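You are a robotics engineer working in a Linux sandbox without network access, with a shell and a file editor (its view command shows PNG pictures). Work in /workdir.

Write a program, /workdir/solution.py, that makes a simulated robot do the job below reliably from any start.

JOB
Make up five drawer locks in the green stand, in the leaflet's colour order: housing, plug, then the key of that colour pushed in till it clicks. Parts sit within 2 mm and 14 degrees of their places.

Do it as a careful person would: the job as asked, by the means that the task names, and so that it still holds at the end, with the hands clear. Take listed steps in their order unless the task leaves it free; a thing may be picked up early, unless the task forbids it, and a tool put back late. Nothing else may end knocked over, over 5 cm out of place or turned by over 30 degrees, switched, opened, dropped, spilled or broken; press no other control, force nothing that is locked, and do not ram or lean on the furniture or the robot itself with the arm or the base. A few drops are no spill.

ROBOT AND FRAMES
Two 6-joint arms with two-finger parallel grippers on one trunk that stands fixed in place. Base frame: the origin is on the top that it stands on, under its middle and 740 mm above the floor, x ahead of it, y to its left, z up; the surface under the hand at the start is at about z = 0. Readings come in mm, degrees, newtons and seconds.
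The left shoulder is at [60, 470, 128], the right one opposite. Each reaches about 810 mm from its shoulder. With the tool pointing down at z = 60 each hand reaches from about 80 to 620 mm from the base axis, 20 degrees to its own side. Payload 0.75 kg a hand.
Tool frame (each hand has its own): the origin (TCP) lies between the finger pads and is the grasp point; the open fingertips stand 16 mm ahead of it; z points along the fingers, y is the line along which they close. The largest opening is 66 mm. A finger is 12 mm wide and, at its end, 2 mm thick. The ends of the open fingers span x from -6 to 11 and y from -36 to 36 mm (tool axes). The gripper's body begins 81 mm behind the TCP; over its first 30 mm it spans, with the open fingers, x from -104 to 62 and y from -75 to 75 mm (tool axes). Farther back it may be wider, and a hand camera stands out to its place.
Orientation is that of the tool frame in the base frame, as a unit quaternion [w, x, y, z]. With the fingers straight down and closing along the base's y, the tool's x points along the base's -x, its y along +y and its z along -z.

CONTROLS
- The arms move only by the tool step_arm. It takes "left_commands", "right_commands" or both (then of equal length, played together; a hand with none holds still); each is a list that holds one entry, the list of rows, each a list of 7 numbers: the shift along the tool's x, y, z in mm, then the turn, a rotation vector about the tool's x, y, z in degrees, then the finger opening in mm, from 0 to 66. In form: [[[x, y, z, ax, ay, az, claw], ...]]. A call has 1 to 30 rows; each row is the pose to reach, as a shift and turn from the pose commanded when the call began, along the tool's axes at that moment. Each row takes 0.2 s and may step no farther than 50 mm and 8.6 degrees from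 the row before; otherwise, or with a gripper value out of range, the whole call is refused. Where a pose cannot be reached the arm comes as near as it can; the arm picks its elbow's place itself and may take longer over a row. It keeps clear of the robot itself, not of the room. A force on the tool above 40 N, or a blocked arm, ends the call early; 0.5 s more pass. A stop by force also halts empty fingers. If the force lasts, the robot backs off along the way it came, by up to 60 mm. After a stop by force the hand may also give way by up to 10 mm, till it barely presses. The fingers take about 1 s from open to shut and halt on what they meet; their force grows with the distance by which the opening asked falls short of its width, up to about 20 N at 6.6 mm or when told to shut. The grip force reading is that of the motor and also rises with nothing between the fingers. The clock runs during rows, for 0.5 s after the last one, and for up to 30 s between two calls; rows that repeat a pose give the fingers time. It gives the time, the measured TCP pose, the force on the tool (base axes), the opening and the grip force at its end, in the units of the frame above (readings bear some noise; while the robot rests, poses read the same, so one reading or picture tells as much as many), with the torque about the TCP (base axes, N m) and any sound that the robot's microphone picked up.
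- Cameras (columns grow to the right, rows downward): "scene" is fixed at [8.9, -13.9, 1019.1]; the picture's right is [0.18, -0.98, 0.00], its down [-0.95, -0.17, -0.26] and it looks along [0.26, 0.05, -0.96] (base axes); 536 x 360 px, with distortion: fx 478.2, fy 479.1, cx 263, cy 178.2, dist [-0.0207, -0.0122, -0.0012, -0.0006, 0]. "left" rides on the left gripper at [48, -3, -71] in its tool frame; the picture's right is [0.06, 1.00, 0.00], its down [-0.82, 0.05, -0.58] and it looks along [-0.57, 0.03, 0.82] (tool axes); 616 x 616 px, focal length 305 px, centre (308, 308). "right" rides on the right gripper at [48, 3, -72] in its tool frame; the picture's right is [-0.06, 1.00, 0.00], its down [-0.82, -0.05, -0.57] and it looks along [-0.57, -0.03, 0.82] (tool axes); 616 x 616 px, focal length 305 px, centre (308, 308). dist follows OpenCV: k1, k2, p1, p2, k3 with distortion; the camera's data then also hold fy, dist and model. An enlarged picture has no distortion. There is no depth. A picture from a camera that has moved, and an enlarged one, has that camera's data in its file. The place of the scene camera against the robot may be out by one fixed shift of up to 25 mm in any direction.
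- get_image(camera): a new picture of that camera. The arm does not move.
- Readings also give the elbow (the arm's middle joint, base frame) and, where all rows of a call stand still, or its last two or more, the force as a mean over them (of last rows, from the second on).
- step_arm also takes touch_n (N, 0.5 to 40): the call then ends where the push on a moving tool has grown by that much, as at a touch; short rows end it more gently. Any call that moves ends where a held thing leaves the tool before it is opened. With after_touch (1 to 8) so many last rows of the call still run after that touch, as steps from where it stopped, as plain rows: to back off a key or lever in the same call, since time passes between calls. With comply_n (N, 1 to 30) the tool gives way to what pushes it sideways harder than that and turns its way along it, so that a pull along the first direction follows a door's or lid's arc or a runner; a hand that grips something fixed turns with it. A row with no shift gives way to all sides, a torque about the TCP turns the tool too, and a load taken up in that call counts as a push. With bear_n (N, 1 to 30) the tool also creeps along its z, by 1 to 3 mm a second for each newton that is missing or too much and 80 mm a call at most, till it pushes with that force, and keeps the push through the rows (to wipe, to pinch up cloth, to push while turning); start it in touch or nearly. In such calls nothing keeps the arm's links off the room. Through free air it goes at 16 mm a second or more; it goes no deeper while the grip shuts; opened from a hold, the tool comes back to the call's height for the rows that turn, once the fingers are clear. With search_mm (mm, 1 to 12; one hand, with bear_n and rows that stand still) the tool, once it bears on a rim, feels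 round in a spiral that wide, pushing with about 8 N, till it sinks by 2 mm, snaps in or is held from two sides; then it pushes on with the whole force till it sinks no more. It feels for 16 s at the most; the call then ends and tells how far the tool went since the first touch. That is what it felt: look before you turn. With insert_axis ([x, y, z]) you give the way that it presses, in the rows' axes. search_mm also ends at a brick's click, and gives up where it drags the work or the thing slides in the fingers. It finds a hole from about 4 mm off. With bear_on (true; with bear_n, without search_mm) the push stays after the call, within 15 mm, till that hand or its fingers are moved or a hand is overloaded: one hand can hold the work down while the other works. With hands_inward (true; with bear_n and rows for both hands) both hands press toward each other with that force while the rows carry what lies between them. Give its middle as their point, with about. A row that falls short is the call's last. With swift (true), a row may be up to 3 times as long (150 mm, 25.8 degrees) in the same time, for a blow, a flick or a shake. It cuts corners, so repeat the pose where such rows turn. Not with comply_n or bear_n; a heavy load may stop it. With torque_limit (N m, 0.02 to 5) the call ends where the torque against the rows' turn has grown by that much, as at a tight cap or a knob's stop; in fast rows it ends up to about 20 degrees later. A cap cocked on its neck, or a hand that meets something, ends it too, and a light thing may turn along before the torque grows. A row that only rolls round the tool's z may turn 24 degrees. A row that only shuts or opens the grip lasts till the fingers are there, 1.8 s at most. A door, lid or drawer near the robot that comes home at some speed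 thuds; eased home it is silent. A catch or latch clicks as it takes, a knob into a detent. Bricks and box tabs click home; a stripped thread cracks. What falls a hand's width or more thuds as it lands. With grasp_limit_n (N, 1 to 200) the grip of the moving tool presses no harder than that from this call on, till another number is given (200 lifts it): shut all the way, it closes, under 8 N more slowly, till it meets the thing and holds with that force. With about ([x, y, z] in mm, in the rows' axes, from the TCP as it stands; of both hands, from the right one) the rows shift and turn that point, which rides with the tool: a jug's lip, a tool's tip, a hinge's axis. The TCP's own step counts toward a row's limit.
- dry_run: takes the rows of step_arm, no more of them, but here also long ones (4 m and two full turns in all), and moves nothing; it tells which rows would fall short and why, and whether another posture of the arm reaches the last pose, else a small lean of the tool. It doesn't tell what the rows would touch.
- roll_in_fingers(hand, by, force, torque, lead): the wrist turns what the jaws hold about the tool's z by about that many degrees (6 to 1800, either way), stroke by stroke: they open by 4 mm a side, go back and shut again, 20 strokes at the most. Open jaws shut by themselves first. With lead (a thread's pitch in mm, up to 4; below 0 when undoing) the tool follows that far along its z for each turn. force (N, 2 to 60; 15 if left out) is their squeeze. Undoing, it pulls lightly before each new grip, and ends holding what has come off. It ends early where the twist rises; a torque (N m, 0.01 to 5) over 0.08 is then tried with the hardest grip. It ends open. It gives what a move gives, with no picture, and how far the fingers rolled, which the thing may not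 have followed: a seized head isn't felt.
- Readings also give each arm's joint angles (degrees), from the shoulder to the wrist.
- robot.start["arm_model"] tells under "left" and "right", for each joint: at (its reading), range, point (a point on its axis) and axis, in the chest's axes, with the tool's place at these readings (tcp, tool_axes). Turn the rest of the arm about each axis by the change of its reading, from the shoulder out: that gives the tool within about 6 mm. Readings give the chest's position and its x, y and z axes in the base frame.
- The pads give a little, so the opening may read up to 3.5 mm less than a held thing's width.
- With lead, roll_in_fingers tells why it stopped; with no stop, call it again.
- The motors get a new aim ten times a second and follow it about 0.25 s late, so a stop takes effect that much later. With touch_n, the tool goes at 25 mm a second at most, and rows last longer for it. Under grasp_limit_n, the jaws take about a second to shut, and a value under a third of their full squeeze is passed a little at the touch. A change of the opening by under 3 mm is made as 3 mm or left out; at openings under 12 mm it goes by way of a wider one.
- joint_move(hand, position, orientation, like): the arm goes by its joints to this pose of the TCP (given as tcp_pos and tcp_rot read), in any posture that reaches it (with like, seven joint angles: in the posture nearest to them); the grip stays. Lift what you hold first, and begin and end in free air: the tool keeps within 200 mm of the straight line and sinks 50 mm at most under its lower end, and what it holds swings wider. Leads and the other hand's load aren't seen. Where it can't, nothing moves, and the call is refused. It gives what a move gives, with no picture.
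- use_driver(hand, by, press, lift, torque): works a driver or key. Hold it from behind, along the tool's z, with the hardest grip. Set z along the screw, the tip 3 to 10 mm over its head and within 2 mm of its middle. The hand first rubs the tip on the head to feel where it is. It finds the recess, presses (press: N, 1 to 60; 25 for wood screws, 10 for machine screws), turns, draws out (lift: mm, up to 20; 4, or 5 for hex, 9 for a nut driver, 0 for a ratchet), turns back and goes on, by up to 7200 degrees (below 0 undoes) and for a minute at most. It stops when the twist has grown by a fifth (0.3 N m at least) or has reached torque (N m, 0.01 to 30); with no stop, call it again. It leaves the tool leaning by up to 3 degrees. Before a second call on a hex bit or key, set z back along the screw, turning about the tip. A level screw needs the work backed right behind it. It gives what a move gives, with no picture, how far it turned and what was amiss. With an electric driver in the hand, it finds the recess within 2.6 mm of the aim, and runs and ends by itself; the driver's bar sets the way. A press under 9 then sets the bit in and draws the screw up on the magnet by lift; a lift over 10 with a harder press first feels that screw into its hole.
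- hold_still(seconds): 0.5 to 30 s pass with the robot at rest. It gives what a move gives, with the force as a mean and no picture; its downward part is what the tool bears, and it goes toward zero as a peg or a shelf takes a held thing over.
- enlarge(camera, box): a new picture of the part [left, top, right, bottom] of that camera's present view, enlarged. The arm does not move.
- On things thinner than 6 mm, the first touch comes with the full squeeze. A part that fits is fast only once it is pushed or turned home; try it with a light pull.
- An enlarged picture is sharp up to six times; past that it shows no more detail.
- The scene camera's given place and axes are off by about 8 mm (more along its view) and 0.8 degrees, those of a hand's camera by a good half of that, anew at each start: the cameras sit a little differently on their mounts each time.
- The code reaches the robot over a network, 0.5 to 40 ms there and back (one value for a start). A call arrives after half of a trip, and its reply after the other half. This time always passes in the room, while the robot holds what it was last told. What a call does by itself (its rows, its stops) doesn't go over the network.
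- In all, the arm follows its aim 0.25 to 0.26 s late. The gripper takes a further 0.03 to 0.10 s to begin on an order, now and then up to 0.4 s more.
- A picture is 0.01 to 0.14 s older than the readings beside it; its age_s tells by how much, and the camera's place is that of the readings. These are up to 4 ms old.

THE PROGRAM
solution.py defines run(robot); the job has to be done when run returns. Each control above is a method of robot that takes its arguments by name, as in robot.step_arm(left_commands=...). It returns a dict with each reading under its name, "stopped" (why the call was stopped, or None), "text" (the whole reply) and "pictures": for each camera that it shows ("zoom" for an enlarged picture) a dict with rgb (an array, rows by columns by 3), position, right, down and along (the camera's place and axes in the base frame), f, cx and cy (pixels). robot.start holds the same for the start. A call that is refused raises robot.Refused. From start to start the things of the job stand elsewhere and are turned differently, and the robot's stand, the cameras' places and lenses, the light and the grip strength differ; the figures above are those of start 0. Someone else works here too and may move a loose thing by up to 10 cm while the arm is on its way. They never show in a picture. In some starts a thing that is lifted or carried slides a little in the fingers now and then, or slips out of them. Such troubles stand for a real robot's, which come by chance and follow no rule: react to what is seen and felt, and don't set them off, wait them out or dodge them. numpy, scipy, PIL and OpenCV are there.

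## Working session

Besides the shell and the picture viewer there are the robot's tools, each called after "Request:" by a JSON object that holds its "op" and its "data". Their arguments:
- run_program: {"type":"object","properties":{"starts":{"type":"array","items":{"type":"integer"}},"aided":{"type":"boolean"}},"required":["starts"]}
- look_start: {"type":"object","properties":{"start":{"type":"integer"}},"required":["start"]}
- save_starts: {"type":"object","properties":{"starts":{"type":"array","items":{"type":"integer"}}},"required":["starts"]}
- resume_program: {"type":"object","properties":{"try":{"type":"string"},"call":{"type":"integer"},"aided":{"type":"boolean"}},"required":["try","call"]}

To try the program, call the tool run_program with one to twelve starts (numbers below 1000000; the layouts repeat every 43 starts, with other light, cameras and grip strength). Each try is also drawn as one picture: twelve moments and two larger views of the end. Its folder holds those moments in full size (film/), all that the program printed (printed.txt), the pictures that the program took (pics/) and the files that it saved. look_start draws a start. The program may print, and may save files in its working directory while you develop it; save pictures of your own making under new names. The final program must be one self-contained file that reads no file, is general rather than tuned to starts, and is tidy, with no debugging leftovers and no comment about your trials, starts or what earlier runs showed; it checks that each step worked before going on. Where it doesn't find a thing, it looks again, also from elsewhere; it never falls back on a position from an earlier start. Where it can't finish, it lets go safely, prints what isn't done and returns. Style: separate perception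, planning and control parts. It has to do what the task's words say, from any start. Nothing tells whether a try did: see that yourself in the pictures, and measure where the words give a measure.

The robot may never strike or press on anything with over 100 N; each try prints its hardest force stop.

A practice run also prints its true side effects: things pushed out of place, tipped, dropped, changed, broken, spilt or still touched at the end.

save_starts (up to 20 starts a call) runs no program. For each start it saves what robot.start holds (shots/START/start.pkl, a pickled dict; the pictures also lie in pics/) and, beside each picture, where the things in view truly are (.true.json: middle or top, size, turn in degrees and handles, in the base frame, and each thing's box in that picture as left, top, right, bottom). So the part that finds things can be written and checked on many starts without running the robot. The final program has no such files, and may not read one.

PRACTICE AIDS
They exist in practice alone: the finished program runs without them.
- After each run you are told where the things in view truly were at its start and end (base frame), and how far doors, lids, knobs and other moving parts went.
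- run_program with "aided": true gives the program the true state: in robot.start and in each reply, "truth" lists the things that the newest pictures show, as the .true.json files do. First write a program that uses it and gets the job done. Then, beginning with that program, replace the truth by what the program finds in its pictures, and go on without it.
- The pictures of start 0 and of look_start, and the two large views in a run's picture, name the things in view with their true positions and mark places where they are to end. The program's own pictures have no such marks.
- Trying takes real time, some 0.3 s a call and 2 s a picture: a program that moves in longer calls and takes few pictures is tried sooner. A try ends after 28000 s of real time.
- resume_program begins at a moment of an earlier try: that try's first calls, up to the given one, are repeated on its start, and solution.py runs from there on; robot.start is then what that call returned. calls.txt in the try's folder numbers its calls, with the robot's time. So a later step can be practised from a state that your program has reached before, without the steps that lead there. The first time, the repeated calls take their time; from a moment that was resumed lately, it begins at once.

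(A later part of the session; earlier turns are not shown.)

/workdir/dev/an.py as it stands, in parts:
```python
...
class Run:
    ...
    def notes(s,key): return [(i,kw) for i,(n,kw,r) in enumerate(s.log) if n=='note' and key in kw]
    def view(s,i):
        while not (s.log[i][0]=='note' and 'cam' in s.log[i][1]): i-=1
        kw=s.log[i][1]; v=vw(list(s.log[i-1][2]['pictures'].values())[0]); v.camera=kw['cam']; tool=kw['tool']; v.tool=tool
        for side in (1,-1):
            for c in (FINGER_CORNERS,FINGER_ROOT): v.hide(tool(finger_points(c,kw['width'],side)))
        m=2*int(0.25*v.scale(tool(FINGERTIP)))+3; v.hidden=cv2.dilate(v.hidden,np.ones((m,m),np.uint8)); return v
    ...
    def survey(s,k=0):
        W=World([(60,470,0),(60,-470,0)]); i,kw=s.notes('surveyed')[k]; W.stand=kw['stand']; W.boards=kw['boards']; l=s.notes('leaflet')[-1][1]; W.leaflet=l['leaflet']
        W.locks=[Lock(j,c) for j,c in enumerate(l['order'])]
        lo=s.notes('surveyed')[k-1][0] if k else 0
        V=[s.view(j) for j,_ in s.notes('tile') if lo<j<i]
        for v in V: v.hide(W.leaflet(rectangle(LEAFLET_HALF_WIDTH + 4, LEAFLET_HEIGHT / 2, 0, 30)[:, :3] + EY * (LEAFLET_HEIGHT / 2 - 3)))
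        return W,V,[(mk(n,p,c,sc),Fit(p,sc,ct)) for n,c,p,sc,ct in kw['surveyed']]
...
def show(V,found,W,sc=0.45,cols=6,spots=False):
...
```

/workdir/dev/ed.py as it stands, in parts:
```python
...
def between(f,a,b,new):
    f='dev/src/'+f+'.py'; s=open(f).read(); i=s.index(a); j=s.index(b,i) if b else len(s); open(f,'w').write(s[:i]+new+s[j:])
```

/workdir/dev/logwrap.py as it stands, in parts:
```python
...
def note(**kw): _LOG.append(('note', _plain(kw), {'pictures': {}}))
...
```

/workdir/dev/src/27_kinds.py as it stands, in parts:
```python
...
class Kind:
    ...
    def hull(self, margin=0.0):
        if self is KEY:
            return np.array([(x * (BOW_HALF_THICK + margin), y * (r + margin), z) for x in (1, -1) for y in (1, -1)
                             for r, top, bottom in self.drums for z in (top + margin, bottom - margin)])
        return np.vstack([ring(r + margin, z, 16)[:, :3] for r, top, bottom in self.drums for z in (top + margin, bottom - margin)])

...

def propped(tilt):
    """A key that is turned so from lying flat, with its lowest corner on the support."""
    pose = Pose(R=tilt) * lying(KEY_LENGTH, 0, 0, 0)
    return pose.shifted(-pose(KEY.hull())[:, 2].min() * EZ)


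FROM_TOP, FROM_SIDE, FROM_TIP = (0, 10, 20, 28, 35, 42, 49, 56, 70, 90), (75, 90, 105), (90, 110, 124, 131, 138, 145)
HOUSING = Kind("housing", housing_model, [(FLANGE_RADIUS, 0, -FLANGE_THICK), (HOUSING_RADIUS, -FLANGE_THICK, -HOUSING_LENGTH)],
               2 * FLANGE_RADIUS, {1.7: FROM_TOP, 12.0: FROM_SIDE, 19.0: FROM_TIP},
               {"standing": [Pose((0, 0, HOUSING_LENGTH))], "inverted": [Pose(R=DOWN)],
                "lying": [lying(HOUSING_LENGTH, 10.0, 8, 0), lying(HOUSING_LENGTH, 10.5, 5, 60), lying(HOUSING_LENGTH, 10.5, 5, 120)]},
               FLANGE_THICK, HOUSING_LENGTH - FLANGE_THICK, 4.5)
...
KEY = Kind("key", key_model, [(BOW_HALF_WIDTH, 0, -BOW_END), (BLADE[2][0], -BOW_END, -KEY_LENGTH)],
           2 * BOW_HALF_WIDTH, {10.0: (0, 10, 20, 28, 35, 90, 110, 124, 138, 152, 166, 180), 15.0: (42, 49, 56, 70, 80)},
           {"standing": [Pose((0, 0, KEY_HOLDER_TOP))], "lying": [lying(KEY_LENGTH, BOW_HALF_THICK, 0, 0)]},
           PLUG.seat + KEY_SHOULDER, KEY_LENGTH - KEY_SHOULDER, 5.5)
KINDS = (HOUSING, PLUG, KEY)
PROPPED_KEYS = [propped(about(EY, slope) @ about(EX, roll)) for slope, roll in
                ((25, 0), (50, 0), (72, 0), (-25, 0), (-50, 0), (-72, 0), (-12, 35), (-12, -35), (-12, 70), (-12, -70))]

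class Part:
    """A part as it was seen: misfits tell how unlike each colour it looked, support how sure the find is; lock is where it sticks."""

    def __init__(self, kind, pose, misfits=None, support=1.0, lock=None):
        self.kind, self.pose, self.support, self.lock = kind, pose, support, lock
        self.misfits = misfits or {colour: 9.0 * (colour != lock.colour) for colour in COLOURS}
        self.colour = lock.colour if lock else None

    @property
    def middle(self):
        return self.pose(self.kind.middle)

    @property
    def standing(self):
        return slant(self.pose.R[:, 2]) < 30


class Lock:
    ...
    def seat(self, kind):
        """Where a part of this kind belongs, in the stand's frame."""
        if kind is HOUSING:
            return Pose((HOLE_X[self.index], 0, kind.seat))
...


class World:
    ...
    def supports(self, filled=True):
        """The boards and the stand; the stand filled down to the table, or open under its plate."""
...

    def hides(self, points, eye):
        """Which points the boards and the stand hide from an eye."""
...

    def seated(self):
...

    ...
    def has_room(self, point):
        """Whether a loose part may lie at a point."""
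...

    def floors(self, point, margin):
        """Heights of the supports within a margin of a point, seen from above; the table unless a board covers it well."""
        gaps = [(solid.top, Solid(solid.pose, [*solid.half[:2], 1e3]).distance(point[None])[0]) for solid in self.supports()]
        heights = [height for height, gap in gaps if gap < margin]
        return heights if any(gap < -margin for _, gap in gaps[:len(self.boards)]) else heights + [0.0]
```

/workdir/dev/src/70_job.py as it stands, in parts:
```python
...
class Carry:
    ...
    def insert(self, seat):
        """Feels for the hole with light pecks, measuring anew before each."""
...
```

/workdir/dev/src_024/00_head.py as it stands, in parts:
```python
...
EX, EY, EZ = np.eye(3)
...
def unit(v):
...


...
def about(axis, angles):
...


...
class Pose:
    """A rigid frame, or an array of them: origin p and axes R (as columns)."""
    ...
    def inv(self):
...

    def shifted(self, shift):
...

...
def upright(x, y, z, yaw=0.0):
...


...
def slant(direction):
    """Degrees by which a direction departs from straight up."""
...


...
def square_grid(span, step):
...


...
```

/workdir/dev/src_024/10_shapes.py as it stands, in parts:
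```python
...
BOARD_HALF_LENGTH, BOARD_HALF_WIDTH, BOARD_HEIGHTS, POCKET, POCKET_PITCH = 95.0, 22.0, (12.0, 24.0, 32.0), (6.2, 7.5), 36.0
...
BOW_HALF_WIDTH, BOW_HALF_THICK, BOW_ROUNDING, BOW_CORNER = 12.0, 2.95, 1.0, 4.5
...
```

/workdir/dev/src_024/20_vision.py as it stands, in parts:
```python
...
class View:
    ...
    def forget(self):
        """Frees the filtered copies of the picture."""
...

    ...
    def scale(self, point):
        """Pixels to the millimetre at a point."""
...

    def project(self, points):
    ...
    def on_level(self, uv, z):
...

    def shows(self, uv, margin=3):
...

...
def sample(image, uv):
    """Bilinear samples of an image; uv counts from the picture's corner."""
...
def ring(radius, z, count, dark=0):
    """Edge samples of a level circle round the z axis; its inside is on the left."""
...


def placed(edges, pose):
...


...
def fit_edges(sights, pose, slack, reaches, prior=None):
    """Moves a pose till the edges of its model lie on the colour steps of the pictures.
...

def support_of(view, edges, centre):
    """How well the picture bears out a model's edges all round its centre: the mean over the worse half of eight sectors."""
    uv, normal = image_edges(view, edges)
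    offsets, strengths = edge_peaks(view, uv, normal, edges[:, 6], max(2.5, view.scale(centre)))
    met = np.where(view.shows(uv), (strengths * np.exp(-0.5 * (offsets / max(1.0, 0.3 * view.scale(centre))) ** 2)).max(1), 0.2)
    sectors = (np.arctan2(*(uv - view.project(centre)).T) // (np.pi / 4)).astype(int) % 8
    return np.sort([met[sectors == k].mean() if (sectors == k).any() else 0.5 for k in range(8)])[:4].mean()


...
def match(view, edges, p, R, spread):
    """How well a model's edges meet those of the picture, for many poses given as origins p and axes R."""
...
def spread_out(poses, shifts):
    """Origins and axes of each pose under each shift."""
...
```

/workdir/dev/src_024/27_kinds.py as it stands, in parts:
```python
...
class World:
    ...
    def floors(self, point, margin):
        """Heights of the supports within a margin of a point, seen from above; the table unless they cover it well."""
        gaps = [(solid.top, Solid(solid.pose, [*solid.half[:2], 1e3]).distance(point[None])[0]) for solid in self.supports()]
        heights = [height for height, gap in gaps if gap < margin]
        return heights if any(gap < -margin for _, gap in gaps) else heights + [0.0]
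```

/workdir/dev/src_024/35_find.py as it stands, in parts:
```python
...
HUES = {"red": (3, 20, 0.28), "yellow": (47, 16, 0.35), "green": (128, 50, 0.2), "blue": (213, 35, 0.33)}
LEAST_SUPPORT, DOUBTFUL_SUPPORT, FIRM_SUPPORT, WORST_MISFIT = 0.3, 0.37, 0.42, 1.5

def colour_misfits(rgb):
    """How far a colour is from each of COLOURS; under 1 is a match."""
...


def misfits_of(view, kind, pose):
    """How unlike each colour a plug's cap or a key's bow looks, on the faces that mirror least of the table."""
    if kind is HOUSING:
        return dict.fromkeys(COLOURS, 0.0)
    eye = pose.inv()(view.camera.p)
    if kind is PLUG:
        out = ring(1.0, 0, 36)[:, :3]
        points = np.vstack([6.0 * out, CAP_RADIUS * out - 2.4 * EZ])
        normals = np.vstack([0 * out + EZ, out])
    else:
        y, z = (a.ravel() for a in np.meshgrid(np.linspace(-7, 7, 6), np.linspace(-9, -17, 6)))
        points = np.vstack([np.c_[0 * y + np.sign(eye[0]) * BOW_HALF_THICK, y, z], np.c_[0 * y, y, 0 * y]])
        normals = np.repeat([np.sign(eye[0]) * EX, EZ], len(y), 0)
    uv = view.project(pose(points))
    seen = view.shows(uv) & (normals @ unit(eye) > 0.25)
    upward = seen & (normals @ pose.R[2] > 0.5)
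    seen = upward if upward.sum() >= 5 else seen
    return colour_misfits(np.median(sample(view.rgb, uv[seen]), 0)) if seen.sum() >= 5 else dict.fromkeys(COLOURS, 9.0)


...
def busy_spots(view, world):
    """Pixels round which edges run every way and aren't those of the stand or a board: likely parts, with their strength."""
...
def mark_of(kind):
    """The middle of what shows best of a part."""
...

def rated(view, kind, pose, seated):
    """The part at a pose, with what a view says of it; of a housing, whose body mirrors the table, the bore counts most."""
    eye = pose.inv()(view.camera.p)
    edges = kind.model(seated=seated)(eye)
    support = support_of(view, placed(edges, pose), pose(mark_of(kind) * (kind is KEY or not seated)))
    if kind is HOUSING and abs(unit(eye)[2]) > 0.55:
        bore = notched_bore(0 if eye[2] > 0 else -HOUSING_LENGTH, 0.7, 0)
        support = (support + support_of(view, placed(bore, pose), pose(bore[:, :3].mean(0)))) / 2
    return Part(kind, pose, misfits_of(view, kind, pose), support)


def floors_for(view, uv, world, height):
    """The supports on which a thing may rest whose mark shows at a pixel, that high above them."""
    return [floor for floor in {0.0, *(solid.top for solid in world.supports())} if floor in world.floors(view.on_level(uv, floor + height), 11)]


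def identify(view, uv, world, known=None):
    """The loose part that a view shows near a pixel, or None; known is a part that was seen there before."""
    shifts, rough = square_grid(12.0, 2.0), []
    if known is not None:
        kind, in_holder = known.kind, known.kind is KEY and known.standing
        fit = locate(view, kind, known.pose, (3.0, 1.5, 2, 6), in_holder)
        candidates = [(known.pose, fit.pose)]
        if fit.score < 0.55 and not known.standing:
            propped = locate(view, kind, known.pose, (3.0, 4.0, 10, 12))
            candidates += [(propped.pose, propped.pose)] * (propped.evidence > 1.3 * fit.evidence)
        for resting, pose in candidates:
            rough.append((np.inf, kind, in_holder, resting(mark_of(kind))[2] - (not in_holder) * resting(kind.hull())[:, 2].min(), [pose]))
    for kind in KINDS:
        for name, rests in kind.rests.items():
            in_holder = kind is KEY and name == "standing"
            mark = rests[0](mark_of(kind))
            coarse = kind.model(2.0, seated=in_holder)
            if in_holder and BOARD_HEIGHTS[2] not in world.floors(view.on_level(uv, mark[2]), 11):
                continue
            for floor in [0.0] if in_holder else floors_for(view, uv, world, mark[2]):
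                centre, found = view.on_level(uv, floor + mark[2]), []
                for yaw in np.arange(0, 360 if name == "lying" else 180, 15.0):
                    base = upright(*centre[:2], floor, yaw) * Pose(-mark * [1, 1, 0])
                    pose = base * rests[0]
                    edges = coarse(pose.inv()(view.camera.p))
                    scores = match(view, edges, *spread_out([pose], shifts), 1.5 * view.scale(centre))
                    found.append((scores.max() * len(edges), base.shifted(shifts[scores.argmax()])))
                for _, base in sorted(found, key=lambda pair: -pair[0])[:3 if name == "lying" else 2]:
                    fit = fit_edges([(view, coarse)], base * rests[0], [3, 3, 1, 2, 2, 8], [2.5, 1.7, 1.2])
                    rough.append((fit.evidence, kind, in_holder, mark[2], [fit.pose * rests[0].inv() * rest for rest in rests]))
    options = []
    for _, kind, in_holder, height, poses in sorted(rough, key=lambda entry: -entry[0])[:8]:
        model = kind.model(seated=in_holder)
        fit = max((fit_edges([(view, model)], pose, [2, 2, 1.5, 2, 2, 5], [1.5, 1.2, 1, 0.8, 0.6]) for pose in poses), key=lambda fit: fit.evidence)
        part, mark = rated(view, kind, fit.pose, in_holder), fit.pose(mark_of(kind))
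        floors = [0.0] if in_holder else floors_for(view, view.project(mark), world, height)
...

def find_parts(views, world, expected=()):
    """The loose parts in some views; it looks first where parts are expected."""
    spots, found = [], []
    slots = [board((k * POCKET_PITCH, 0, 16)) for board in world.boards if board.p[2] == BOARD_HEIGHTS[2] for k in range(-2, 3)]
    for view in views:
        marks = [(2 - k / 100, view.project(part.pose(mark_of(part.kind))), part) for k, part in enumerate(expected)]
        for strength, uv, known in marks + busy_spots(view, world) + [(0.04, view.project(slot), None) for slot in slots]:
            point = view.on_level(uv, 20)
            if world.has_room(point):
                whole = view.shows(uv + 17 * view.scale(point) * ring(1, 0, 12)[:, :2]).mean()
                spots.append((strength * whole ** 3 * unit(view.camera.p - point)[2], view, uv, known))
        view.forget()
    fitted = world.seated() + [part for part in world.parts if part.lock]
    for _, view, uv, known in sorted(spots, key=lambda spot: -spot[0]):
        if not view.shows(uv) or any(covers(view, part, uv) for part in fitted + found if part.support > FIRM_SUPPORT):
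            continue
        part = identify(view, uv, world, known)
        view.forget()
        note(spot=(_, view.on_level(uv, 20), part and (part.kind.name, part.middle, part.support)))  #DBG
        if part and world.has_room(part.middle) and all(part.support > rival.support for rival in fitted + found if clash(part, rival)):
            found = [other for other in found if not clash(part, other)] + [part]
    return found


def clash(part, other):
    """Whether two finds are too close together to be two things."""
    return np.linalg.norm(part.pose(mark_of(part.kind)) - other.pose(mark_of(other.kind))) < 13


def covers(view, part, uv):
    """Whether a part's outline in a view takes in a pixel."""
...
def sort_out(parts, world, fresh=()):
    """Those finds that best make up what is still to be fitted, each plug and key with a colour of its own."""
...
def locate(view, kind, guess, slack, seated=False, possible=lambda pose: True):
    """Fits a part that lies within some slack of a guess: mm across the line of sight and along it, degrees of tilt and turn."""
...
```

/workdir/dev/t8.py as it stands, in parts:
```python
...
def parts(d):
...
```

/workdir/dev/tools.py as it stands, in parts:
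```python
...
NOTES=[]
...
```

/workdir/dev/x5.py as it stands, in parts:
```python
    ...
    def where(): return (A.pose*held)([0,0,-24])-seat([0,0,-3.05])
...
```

```bash
cd /workdir; python3 - <<'EOF'
import sys; sys.path.insert(0,'dev'); from ed import *
sub('20_vision','''def support_of(view, edges, centre):
    """How well the picture bears out a model's edges all round its centre: the mean over the worse half of eight sectors."""''','''def support_of(view, edges, centre, covered=False):
    """How well the picture bears out a model's edges all round its centre: the mean over the worse half of eight sectors.

    Edges that are known to be covered by other things count neither for it nor against it.
    """''')
sub('20_vision','''    sectors = (np.arctan2''','''    met = np.where(covered, 0.4, met)
    sectors = (np.arctan2''')
between('35_find','def rated(view','    if kind is HOUSING and abs(unit','''def rated(view, kind, pose, seated, world=None):
    """The part at a pose, with what a view says of it; of a housing, whose body mirrors the table, the bore counts most."""
    eye = pose.inv()(view.camera.p)
    edges = placed(kind.model(seated=seated)(eye), pose)
    covered = kind is KEY and not seated and world.hides(edges[:, :3], view.camera.p)
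    support = support_of(view, edges, pose(mark_of(kind) * (kind is KEY or not seated)), covered) * (np.mean(covered) < 0.55)
''')
between('35_find','def floors_for(','def find_parts(','''def floors_for(view, uv, world, height):
    """The supports on which a thing may rest whose mark shows at a pixel, that high above them."""
    marks = {floor: view.on_level(uv, floor + height) for floor in {0.0, *(solid.top for solid in world.supports())}}
    return [floor for floor, mark in marks.items() if floor in world.floors(mark, 11) and not world.hides(mark[None] + 3 * EZ, view.camera.p)[0]]


def height_of(kind, pose):
    """How high a part's mark is over its lowest point."""
    return pose(mark_of(kind))[2] - pose(kind.hull())[:, 2].min()


def guesses_round(view, uv, world, kind, rests, in_holder, yaws):
    """Rough fits of a part that rests in one of some like ways near a pixel, each as its evidence and its poses."""
    mark, coarse, shifts = rests[0](mark_of(kind)), kind.model(2.0, seated=in_holder), square_grid(12.0, 2.0)
    if in_holder and BOARD_HEIGHTS[2] not in world.floors(view.on_level(uv, mark[2]), 11):
        return
    for floor in [0.0] if in_holder else floors_for(view, uv, world, mark[2]):
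        centre, found = view.on_level(uv, floor + mark[2]), []
        for yaw in yaws:
            base = upright(*centre[:2], floor, yaw) * Pose(-mark * [1, 1, 0])
            pose = base * rests[0]
            edges = coarse(pose.inv()(view.camera.p))
            scores = match(view, edges, *spread_out([pose], shifts), 1.5 * view.scale(centre))
            found.append((scores.max() * len(edges), base.shifted(shifts[scores.argmax()])))
        for _, base in sorted(found, key=lambda pair: -pair[0])[:2 + len(yaws) // 24]:
            fit = fit_edges([(view, coarse)], base * rests[0], [3, 3, 1, 2, 2, 8], [2.5, 1.7, 1.2])
            yield fit.evidence, [fit.pose * rests[0].inv() * rest for rest in rests]


def identify(view, uv, world, known=None, fallen=False):
    """The loose part that a view shows near a pixel, or None.

    known is a part that was seen there before; a key that has fallen may also lean on something.
    """
    rough, leaning = [], []
    if known is not None:
        kind, in_holder = known.kind, known.kind is KEY and known.standing
        fit = locate(view, kind, known.pose, (3.0, 1.5, 2, 6), in_holder)
        rough.append((np.inf, kind, in_holder, known.pose(mark_of(kind))[2] if in_holder else height_of(kind, known.pose), [fit.pose]))
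        if not known.standing and (fit.score < 0.55 or abs(known.pose.R[2, 2]) > 0.25):
            leaning.append((kind, known.pose, 1.3 * fit.evidence * (abs(known.pose.R[2, 2]) <= 0.25)))
    for kind in KINDS:
        for name, rests in kind.rests.items():
            in_holder, yaws = kind is KEY and name == "standing", np.arange(0, 360 if name == "lying" else 180, 15.0)
            rough += [(evidence, kind, in_holder, rests[0](mark_of(kind))[2], poses)
                      for evidence, poses in guesses_round(view, uv, world, kind, rests, in_holder, yaws)]
    if fallen and world.floors(view.on_level(uv, 15), 45) != [0.0]:
        guesses = [guess for rest in PROPPED_KEYS for guess in guesses_round(view, uv, world, KEY, [rest], False, np.arange(0, 360, 20.0))]
        flat = max([evidence for evidence, kind, *_ in rough if kind is KEY and np.isfinite(evidence)], default=0)
        leaning += [(KEY, poses[0], flat) for evidence, poses in sorted(guesses, key=lambda guess: -guess[0])[:3] if evidence > 0.7 * flat]
    rough = sorted(rough, key=lambda entry: -entry[0])[:8]
    for kind, pose, least in leaning:
        fit = locate(view, kind, pose, (3.0, 4.0, 10, 12))
        rough += [(fit.evidence, kind, False, height_of(kind, fit.pose), [fit.pose])] * (fit.evidence > least)
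    options = []
    for _, kind, in_holder, height, poses in rough:
        model = kind.model(seated=in_holder)
        fit = max((fit_edges([(view, model)], pose, [2, 2, 1.5, 2, 2, 5], [1.5, 1.2, 1, 0.8, 0.6]) for pose in poses), key=lambda fit: fit.evidence)
        part, mark = rated(view, kind, fit.pose, in_holder, world), fit.pose(mark_of(kind))
        floors = [0.0] if in_holder else floors_for(view, view.project(mark), world, height)
        if floors and part.support > LEAST_SUPPORT and min(part.misfits.values()) < WORST_MISFIT:
            floor = min(floors, key=lambda floor: abs(floor + height - mark[2]))
            part.pose = fit.pose.shifted(view.on_level(view.project(mark), floor + height) - mark)
            note(dz=mark[2] - floor - height, kind=kind.name, support=part.support)  #DBG
            options.append((fit.evidence * part.support, part))
    return max(options, key=lambda option: option[0], default=(0, None))[1]


''')
sub('35_find','def find_parts(views, world, expected=()):','def find_parts(views, world, expected=(), fallen=False):')
sub('35_find','identify(view, uv, world, known)','identify(view, uv, world, known, fallen)')
EOF
cat > dev/t45.py <<'EOF'
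# leaning yellow key in 027_start24
from an import *
R=Run('027_start24'); S=R.notes('surveyed')
for k in range(3,len(S)):
    W,V,F=R.survey(k)
    for l in W.locks:
        for kd in KINDS[:2+(l.index<4)]: l.parts[kd]=l.seat(kd)
    t=time.time(); del NOTES[:]; f=find_parts(V,W,[],True)
    print(k,len(V),'%.0fs'%(time.time()-t),len([n for n in NOTES if 'spot' in n]),[(p.kind.name,min(p.misfits,key=p.misfits.get),p.middle.round(),int(slant(p.pose.R[:,2])),round(p.support,2)) for p in f],'\n   kept',[(p.middle.round(),round(p.support,2)) for p in sort_out(f,W)])
    if k==int(sys.argv[1]): show([v for v in V if v.shows(v.project(np.array([357,-207,20.])),20)],[(p,None) for p in f],W,0.8,3)
print([t for n,kw,r in R.log[2400:] for t in r.get('truth',[]) if t['name']=='yellow key'][-1])
EOF
export OMP_NUM_THREADS=1 OPENBLAS_NUM_THREADS=1; python3 dev/t45.py 3
```

```text
3 9 28s 8 [('key', 'yellow', array([ 343., -212.,   28.]), 14, np.float64(0.45)), ('key', 'white', array([ 327., -210.,   36.]), 16, np.float64(0.39))] 
   kept [(array([ 343., -212.,   28.]), np.float64(0.45))]
4 27 31s 9 [('key', 'yellow', array([ 325., -210.,   14.]), 68, np.float64(0.42)), ('key', 'white', array([316.,  44.,   3.]), 90, np.float64(0.38)), ('housing', 'red', array([ 299., -220.,   18.]), 87, np.float64(0.31))] 
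   kept [(array([ 325., -210.,   14.]), np.float64(0.42))]
5 27 39s 12 [('key', 'yellow', array([ 333., -190.,    1.]), 83, np.float64(0.37)), ('housing', 'red', array([ 298., -221.,   10.]), 80, np.float64(0.34)), ('key', 'yellow', array([ 346., -206.,   27.]), 24, np.float64(0.57)), ('key', 'white', array([318.,  65.,  29.]), 175, np.float64(0.3))] 
   kept [(array([ 346., -206.,   27.]), np.float64(0.57))]
6 9 75s 18 [('key', 'yellow', array([ 322., -211.,   12.]), 83, np.float64(0.57)), ('key', 'yellow', array([ 333., -187.,   35.]), 29, np.float64(0.43)), ('housing', 'red', array([ 298., -222.,   10.]), 95, np.float64(0.4)), ('housing', 'red', array([ 316., -221.,   10.]), 91, np.float64(0.42)), ('key', 'white', array([329.,  16.,  27.]), 55, np.float64(0.58))] 
   kept [(array([ 322., -211.,   12.]), np.float64(0.57)), (array([ 316., -221.,   10.]), np.float64(0.42))]
7 27 36s 13 [('key', 'yellow', array([ 353., -226.,   60.]), 22, np.float64(0.38)), ('housing', 'red', array([300.,  63.,  10.]), 91, np.float64(0.36)), ('housing', 'red', array([ 297., -222.,   18.]), 75, np.float64(0.3)), ('key', 'yellow', array([ 350., -203.,   14.]), 70, np.float64(0.46)), ('key', 'white', array([ 299., -202.,    3.]), 90, np.float64(0.34))] 
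   kept [(array([ 350., -203.,   14.]), np.float64(0.46))]
{'name': 'yellow key', 'centre': [357.0, -207.0, 26.0], 'size': [6.0, 25.0, 56.0], 'yaw': -80.0, 'tilt': 135, 'foot_top_z': [-2.0, 55.0]}
```

View /workdir/view/m1.png

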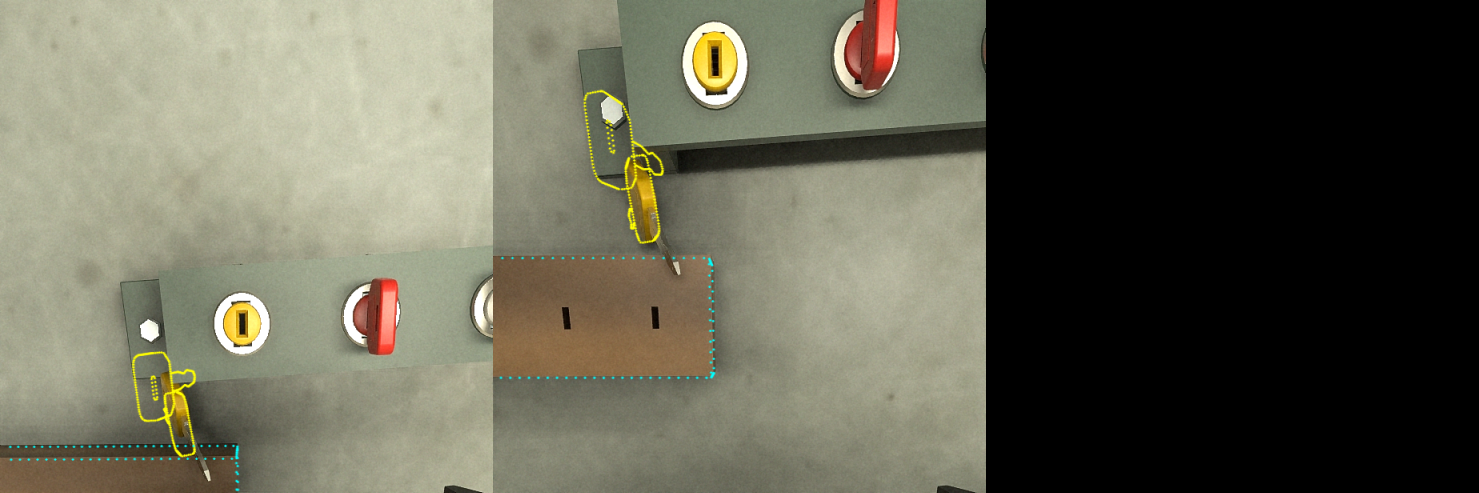

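```bash
cd /workdir; cp dev/src_024/35_find.py dev/src/35_find.py; python3 - <<'EOF'
import sys; sys.path.insert(0,'dev'); from ed import *
between('27_kinds','def propped(tilt):','FROM_TOP, FROM_SIDE','')
between('27_kinds','PROPPED_KEYS =','\n\nclass Part:','')
sub('27_kinds','''the table unless a board covers it well."""''','''the table unless they cover it well."""''')
sub('27_kinds','gaps[:len(self.boards)]','gaps')
between('35_find','def rated(view','    if kind is HOUSING and abs(unit','''def rated(view, kind, pose, seated, world=None):
    """The part at a pose, with what a view says of it; of a housing, whose body mirrors the table, the bore counts most.

    With a world, the edges that its stand and boards hide are excused.
    """
    eye = pose.inv()(view.camera.p)
    edges = placed(kind.model(seated=seated)(eye), pose)
    covered = world is not None and world.hides(edges[:, :3], view.camera.p)
    support = support_of(view, edges, pose(mark_of(kind) * (kind is KEY or not seated)), covered) * (np.mean(covered) < 0.6)
''')
between('35_find','def find_parts(','def clash(','''def spots_in(views, world, expected=()):
    """View, pixel and known part of each place that is worth a look, the most telling first."""
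    spots = []
    slots = [board((k * POCKET_PITCH, 0, 16)) for board in world.boards if board.p[2] == BOARD_HEIGHTS[2] for k in range(-2, 3)]
    for view in views:
        marks = [(2 - k / 100, view.project(part.pose(mark_of(part.kind))), part) for k, part in enumerate(expected)]
        for strength, uv, known in marks + busy_spots(view, world) + [(0.04, view.project(slot), None) for slot in slots]:
            point = view.on_level(uv, 20)
            if world.has_room(point) and view.shows(uv):
                whole = view.shows(uv + 17 * view.scale(point) * ring(1, 0, 12)[:, :2]).mean()
                spots.append((strength * whole ** 3 * unit(view.camera.p - point)[2], view, uv, known))
        view.forget()
    return [spot[1:] for spot in sorted(spots, key=lambda spot: -spot[0])]


def find_parts(views, world, expected=()):
    """The loose parts in some views; it looks first where parts are expected."""
    fitted, found = world.seated() + [part for part in world.parts if part.lock], []
    for view, uv, known in spots_in(views, world, expected):
        if any(covers(view, part, uv) for part in fitted + found if part.support > FIRM_SUPPORT):
            continue
        part = identify(view, uv, world, known)
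        view.forget()
        note(spot=(0, view.on_level(uv, 20), part and (part.kind.name, part.middle, part.support)))  #DBG
        if part and world.has_room(part.middle) and all(part.support > rival.support for rival in fitted + found if clash(part, rival)):
            found = [other for other in found if not clash(part, other)] + [part]
    return found


def key_guesses(view, uv):
    """The poses, of all that a key can have, in which it best matches a view round a pixel."""
    centre, coarse, mark = view.on_level(uv, 20), KEY.model(2.0), mark_of(KEY)
    sight, guesses = unit(view.camera.p - centre), []
    across = Rotation.align_vectors([sight], [EZ])[0].as_matrix()
    spins, shifts = across @ about(EZ, np.arange(0, 360.0, 10)), square_grid(14.0, 2.0) @ across.T
    for polar in np.arange(20.0, 170, 14):
        for azimuth in np.linspace(0, 180, 2 + int(10 * np.sin(np.radians(polar))), endpoint=False):
            poses = Pose(centre, spins @ about(EY, -polar) @ about(EZ, -azimuth)) * Pose(-mark)
            edges = coarse(poses[0].inv()(view.camera.p))
            p, R = spread_out(poses, shifts)
            scores = match(view, edges, p, R, 1.5 * view.scale(centre))
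            guesses.append((scores.max() * np.sqrt(len(edges)), Pose(p[scores.argmax()], R[scores.argmax()])))
    return [pose for _, pose in sorted(guesses, key=lambda guess: -guess[0])[:25]]


def find_fallen_key(views, world, colour):
    """A key of a colour that leans or is wedged somewhere, found where the views from several places agree; or None."""
    known, options = [part for part in world.seated() + world.parts if part.support > FIRM_SUPPORT], []
    spots = [(view, uv) for view, uv, _ in spots_in(views, world) if not any(covers(view, part, uv) for part in known)]
    for view, uv in [spot for spot in spots if tinged(*spot, colour)][:10]:
        others = [other for other in views if other.shows(other.project(view.on_level(uv, 20)), 20)
                  and np.linalg.norm(other.camera.p - view.camera.p) > 40]
        starts = []
        for guess in key_guesses(view, uv) if others else ():
            pose = fit_edges([(view, KEY.model(2.0))], guess, [3, 3, 3, 10, 10, 10], [2.5, 1.7, 1.2, 1]).pose
            mark = pose(mark_of(KEY))
            slid = pose.shifted(view.on_level(view.project(mark), np.arange(2, 75, 1.5)[:, None]) - mark)
            scores = sum(match(other, KEY.model(2.0)(pose.inv()(other.camera.p)), slid.p, slid.R, 2 * other.scale(mark)) for other in others + [view])
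            starts.append((scores.max(), slid[scores.argmax()]))
        for _, start in sorted(starts, key=lambda start: -start[0])[:4]:
            fit = fit_edges([(other, KEY.model()) for other in others + [view]], start, [4, 4, 4, 10, 10, 10], [3, 2.5, 2, 1.5, 1.2, 1])
            parts = [rated(other, KEY, fit_edges([(other, KEY.model())], fit.pose, [1, 1, 1, 2, 2, 2], [1.5, 1, 0.7]).pose, False, world)
                     for other in others + [view]]
            best = sorted(parts, key=lambda part: -part.support)
            note(fallen=fit.pose(KEY.middle), tilt=slant(fit.pose.R[:, 2]), score=fit.score, supports=[part.support for part in parts], misfit=best[0].misfits[colour])  #DBG
            options.append((fit.score, Part(KEY, fit.pose, best[0].misfits, best[1].support)))
        for other in others + [view]:
            other.forget()
    return max(options, key=lambda option: option[0], default=(0, None))[1]


def tinged(view, uv, colour):
    """Whether a good patch of what shows round a pixel has a colour."""
    round_it = uv + square_grid(16, 2)[:, :2] * view.scale(view.on_level(uv, 20))
    return sum(colour_misfits(rgb)[colour] < 1 for rgb in sample(view.rgb, round_it)) > 8


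''')
EOF
cat > dev/t45.py <<'EOF'
# leaning yellow key in 027_start24
from an import *
R=Run('027_start24'); S=R.notes('surveyed')
for k in range(3,len(S)):
    W,V,F=R.survey(k)
    for l in W.locks:
        for kd in KINDS[:2+(l.index<4)]: l.parts[kd]=l.seat(kd)
    t=time.time(); del NOTES[:]; p=find_fallen_key(V,W,'yellow')
    print(k,len(V),'%.0fs'%(time.time()-t),p and (p.middle.round(),int(slant(p.pose.R[:,2])),round(p.support,2)))
    for n in sorted([n for n in NOTES if 'fallen' in n],key=lambda n:-n['score'])[:5]: print('    ',n['fallen'].round(),'t%.0f s%.2f'%(n['tilt'],n['score']),np.round(n['supports'],2),'%.1f'%n['misfit'])
    if k==int(sys.argv[1]): show([v for v in V if v.shows(v.project(np.array([357,-207,20.])),20)],[(p,None)],W,0.7,3)
EOF
export OMP_NUM_THREADS=1 OPENBLAS_NUM_THREADS=1; python3 dev/t45.py 5
```

```text
3 9 8s (array([ 349., -206.,   28.]), 138, np.float64(0.62))
     [ 349. -206.   28.] t139 s0.55 [0.62 0.67] 9.0
     [ 349. -206.   28.] t139 s0.55 [0.67 0.64] 9.0
     [ 349. -206.   28.] t139 s0.54 [0.66 0.62] 9.0
     [ 325. -211.   25.] t124 s0.41 [0.58 0.54] 9.0
     [ 325. -211.   25.] t124 s0.41 [0.58 0.54] 9.0
4 27 6s (array([ 354., -206.,   26.]), 80, np.float64(0.2))
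     [ 354. -206.   26.] t80 s0.35 [0.2  0.2  0.18] 1.0
     [ 365. -198.   46.] t151 s0.31 [0.28 0.28 0.24] 1.0
     [ 362. -201.   48.] t135 s0.28 [0.2  0.2  0.16] 9.0
     [ 361. -200.   37.] t138 s0.25 [0.25 0.25 0.19] 9.0
5 27 24s (array([ 349., -205.,   28.]), 134, np.float64(0.64))
     [ 349. -205.   28.] t134 s0.63 [0.64 0.7 ] 0.4
     [ 349. -205.   28.] t134 s0.63 [0.64 0.7 ] 0.4
     [ 349. -205.   28.] t134 s0.62 [0.64 0.7 ] 0.4
     [ 349. -205.   28.] t134 s0.62 [0.64 0.7 ] 0.4
     [ 349. -205.   28.] t134 s0.62 [0.7  0.64] 0.4
6 9 43s (array([ 349., -206.,   29.]), 136, np.float64(0.63))
     [ 349. -206.   29.] t137 s0.53 [0.7  0.63] 9.0
     [ 349. -206.   29.] t137 s0.53 [0.63 0.7 ] 9.0
     [ 349. -206.   29.] t137 s0.53 [0.64 0.7 ] 9.0
     [ 349. -206.   29.] t137 s0.52 [0.7  0.63] 9.0
     [ 324. -211.   17.] t79 s0.43 [0.37 0.3 ] 9.0
7 27 37s (array([ 349., -206.,   28.]), 136, np.float64(0.47))
     [ 349. -206.   28.] t137 s0.57 [0.47 0.69 0.45] 0.4
     [ 349. -206.   28.] t137 s0.57 [0.47 0.69 0.45] 0.4
     [ 349. -206.   28.] t135 s0.54 [0.45 0.69 0.49 0.27] 0.4
     [ 349. -206.   28.] t135 s0.54 [0.46 0.69 0.49 0.27] 0.4
     [ 349. -206.   28.] t135 s0.53 [0.46 0.69 0.49 0.21] 0.4
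```

```bash
cd /workdir; cp dev/src_024/20_vision.py dev/src/20_vision.py; python3 - <<'EOF'
import sys; sys.path.insert(0,'dev'); from ed import *
between('35_find','def rated(view','    if kind is HOUSING and abs(unit','''def unhidden(model, pose, world):
    """A model without the edges that the stand and the boards hide while it is near a pose."""
    def seen(eye):
        edges = model(eye)
        hidden = world.hides(pose(edges[:, :3]), pose(eye))
        return edges[~hidden] if hidden.mean() < 0.6 else edges

    return seen


def rated(view, kind, pose, seated, world=None):
    """The part at a pose, with what a view says of it; of a housing, whose body mirrors the table, the bore counts most."""
    eye, model = pose.inv()(view.camera.p), kind.model(seated=seated)
    edges = (model if world is None else unhidden(model, pose, world))(eye)
    support = support_of(view, placed(edges, pose), pose(mark_of(kind) * (kind is KEY or not seated)))
''')
sub('35_find','''np.c_[0 * y, y, 0 * y]])
        normals = np.repeat([np.sign(eye[0]) * EX, EZ], len(y), 0)''','''np.c_[0 * y, y, 0 * y],
                            np.c_[y / 7, 0 * y + np.sign(eye[1]) * BOW_HALF_WIDTH, z]])
        normals = np.repeat([np.sign(eye[0]) * EX, EZ, np.sign(eye[1]) * EY], len(y), 0)''')
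between('35_find','def find_fallen_key(','def clash(','''def tinged(view, uv, colour):
    """Whether a good patch of what shows round a pixel has a colour."""
    patch = uv + square_grid(16, 2)[:, :2] * view.scale(view.on_level(uv, 20))
    return sum(colour_misfits(rgb)[colour] < 1 for rgb in sample(view.rgb, patch)) > 8


def agreed_fits(views, guesses, world):
    """The best fits of a key to several views, from guesses that suit the first and may be off along its line of sight."""
    view, coarse, starts = views[0], KEY.model(2.0), []
    for guess in guesses:
        pose = fit_edges([(view, coarse)], guess, [3, 3, 3, 10, 10, 10], [2.5, 1.7, 1.2, 1]).pose
        mark = pose(mark_of(KEY))
        slid = pose.shifted(view.on_level(view.project(mark), np.arange(2, 75, 1.5)[:, None]) - mark)
        scores = sum(match(other, coarse(pose.inv()(other.camera.p)), slid.p, slid.R, 2 * other.scale(mark)) for other in views)
        starts.append((scores.max(), slid[scores.argmax()]))
    return [fit_edges([(other, unhidden(KEY.model(), start, world)) for other in views], start, [4, 4, 4, 10, 10, 10], [3, 2.5, 2, 1.5, 1.2, 1])
            for _, start in sorted(starts, key=lambda start: -start[0])[:4]]


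def find_fallen_key(views, world, colour):
    """A key of a colour that leans or is wedged somewhere, found where views from several places agree; or None."""
    known, options = world.seated() + [part for part in world.parts if part.support > SURE_SUPPORT], []
    spots = [(view, uv) for view, uv, _ in spots_in(views, world) if tinged(view, uv, colour) and not any(covers(view, part, uv) for part in known)]
    for view, uv in spots[:10]:
        sights = [view] + [other for other in views if other.shows(other.project(view.on_level(uv, 20)), 20)
                           and np.linalg.norm(other.camera.p - view.camera.p) > 40]
        for fit in agreed_fits(sights, key_guesses(view, uv), world) if len(sights) > 1 else ():
            poses = [fit_edges([(sight, KEY.model())], fit.pose, [1, 1, 1, 2, 2, 2], [1.5, 1, 0.7]).pose for sight in sights]
            best, second = sorted((rated(sight, KEY, pose, False, world) for sight, pose in zip(sights, poses)), key=lambda part: -part.support)[:2]
            note(fallen=fit.pose(KEY.middle), tilt=slant(fit.pose.R[:, 2]), score=fit.score, supports=[best.support, second.support, fit.evidence], misfit=best.misfits[colour])  #DBG
            if fit.score > 0.45 and second.support > FIRM_SUPPORT and best.misfits[colour] < WORST_MISFIT:
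                options.append((fit.evidence / len(sights), Part(KEY, fit.pose, best.misfits, best.support)))
        for sight in sights:
            sight.forget()
    return max(options, key=lambda option: option[0], default=(0, None))[1]


''')
sub('35_find','LEAST_SUPPORT, DOUBTFUL_SUPPORT, FIRM_SUPPORT, WORST_MISFIT = 0.3, 0.37, 0.42, 1.5','LEAST_SUPPORT, DOUBTFUL_SUPPORT, FIRM_SUPPORT, SURE_SUPPORT, WORST_MISFIT = 0.3, 0.37, 0.42, 0.5, 1.5')
EOF
export OMP_NUM_THREADS=1 OPENBLAS_NUM_THREADS=1; python3 dev/t45.py 3; sed -n '/^def identify/,/^def spots_in/p' dev/src/35_find.py
```

```text
3 9 8s (array([ 349., -206.,   28.]), 138, np.float64(0.69))
     [ 349. -206.   28.] t139 s0.55 [  0.69   0.64 126.52] 0.4
     [ 349. -206.   28.] t139 s0.55 [  0.68   0.62 126.07] 0.4
     [ 349. -206.   28.] t139 s0.55 [  0.69   0.62 125.69] 0.4
     [ 353. -207.   10.] t103 s0.46 [ 0.43  0.21 60.1 ] 0.4
     [ 325. -211.   24.] t123 s0.42 [ 0.58  0.54 61.94] 0.5
4 27 6s None
     [ 365. -199.   45.] t151 s0.45 [ 0.24  0.18 34.94] 0.9
     [ 354. -205.   23.] t77 s0.41 [ 0.19  0.19 24.38] 1.1
     [ 361. -200.   38.] t138 s0.39 [ 0.21  0.2  19.1 ] 1.0
     [ 361. -202.   45.] t127 s0.33 [0.18 0.17 8.56] 1.0
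5 27 24s (array([ 349., -205.,   28.]), 134, np.float64(0.7))
     [ 349. -205.   28.] t134 s0.63 [  0.7    0.65 164.36] 0.4
     [ 349. -205.   28.] t134 s0.63 [  0.7    0.64 164.27] 0.4
     [ 349. -205.   28.] t134 s0.63 [  0.7    0.65 163.99] 0.4
     [ 349. -205.   28.] t134 s0.63 [  0.7    0.64 162.82] 0.4
     [ 349. -205.   28.] t134 s0.63 [  0.7    0.64 162.88] 0.4
6 9 42s (array([ 349., -206.,   29.]), 136, np.float64(0.7))
     [ 349. -206.   29.] t137 s0.53 [  0.7    0.63 120.62] 0.4
     [ 349. -206.   29.] t137 s0.53 [  0.7    0.63 120.15] 0.4
     [ 349. -206.   29.] t137 s0.53 [  0.7    0.64 120.03] 0.4
     [ 349. -206.   29.] t137 s0.52 [  0.7    0.64 118.62] 0.4
     [ 325. -212.    4.] t54 s0.41 [ 0.55  0.23 41.94] 0.4
7 27 42s (array([ 349., -206.,   28.]), 136, np.float64(0.69))
     [ 349. -206.   28.] t137 s0.57 [  0.69   0.47 171.92] 0.4
     [ 349. -206.   28.] t137 s0.57 [  0.69   0.47 171.91] 0.4
     [ 349. -206.   28.] t135 s0.54 [  0.69   0.51 197.8 ] 0.4
     [ 349. -206.   28.] t135 s0.54 [  0.69   0.51 197.1 ] 0.4
     [ 349. -206.   28.] t135 s0.54 [  0.69   0.51 196.8 ] 0.4
def identify(view, uv, world, known=None):
    """The loose part that a view shows near a pixel, or None; known is a part that was seen there before."""
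    shifts, rough = square_grid(12.0, 2.0), []
    if known is not None:
        kind, in_holder = known.kind, known.kind is KEY and known.standing
        fit = locate(view, kind, known.pose, (3.0, 1.5, 2, 6), in_holder)
        candidates = [(known.pose, fit.pose)]
        if fit.score < 0.55 and not known.standing:
            propped = locate(view, kind, known.pose, (3.0, 4.0, 10, 12))
            candidates += [(propped.pose, propped.pose)] * (propped.evidence > 1.3 * fit.evidence)
        for resting, pose in candidates:
            rough.append((np.inf, kind, in_holder, resting(mark_of(kind))[2] - (not in_holder) * resting(kind.hull())[:, 2].min(), [pose]))
    for kind in KINDS:
        for name, rests in kind.rests.items():
            in_holder = kind is KEY and name == "standing"
            mark = rests[0](mark_of(kind))
            coarse = kind.model(2.0, seated=in_holder)
            if in_holder and BOARD_HEIGHTS[2] not in world.floors(view.on_level(uv, mark[2]), 11):
                continue
            for floor in [0.0] if in_holder else floors_for(view, uv, world, mark[2]):
                centre, found = view.on_level(uv, floor + mark[2]), []
                for yaw in np.arange(0, 360 if name == "lying" else 180, 15.0):
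                    base = upright(*centre[:2], floor, yaw) * Pose(-mark * [1, 1, 0])
                    pose = base * rests[0]
                    edges = coarse(pose.inv()(view.camera.p))
                    scores = match(view, edges, *spread_out([pose], shifts), 1.5 * view.scale(centre))
                    found.append((scores.max() * len(edges), base.shifted(shifts[scores.argmax()])))
                for _, base in sorted(found, key=lambda pair: -pair[0])[:3 if name == "lying" else 2]:
                    fit = fit_edges([(view, coarse)], base * rests[0], [3, 3, 1, 2, 2, 8], [2.5, 1.7, 1.2])
                    rough.append((fit.evidence, kind, in_holder, mark[2], [fit.pose * rests[0].inv() * rest for rest in rests]))
    options = []
    for _, kind, in_holder, height, poses in sorted(rough, key=lambda entry: -entry[0])[:8]:
        model = kind.model(seated=in_holder)
        fit = max((fit_edges([(view, model)], pose, [2, 2, 1.5, 2, 2, 5], [1.5, 1.2, 1, 0.8, 0.6]) for pose in poses), key=lambda fit: fit.evidence)
        part, mark = rated(view, kind, fit.pose, in_holder), fit.pose(mark_of(kind))
        floors = [0.0] if in_holder else floors_for(view, view.project(mark), world, height)
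        if floors and part.support > LEAST_SUPPORT and min(part.misfits.values()) < WORST_MISFIT:
            floor = min(floors, key=lambda floor: abs(floor + height - mark[2]))
            part.pose = fit.pose.shifted(view.on_level(view.project(mark), floor + height) - mark)
            note(dz=mark[2] - floor - height, kind=kind.name, support=part.support)  #DBG
            options.append((fit.evidence * part.support, part))
    return max(options, key=lambda option: option[0], default=(0, None))[1]


def spots_in(views, world, expected=()):
```

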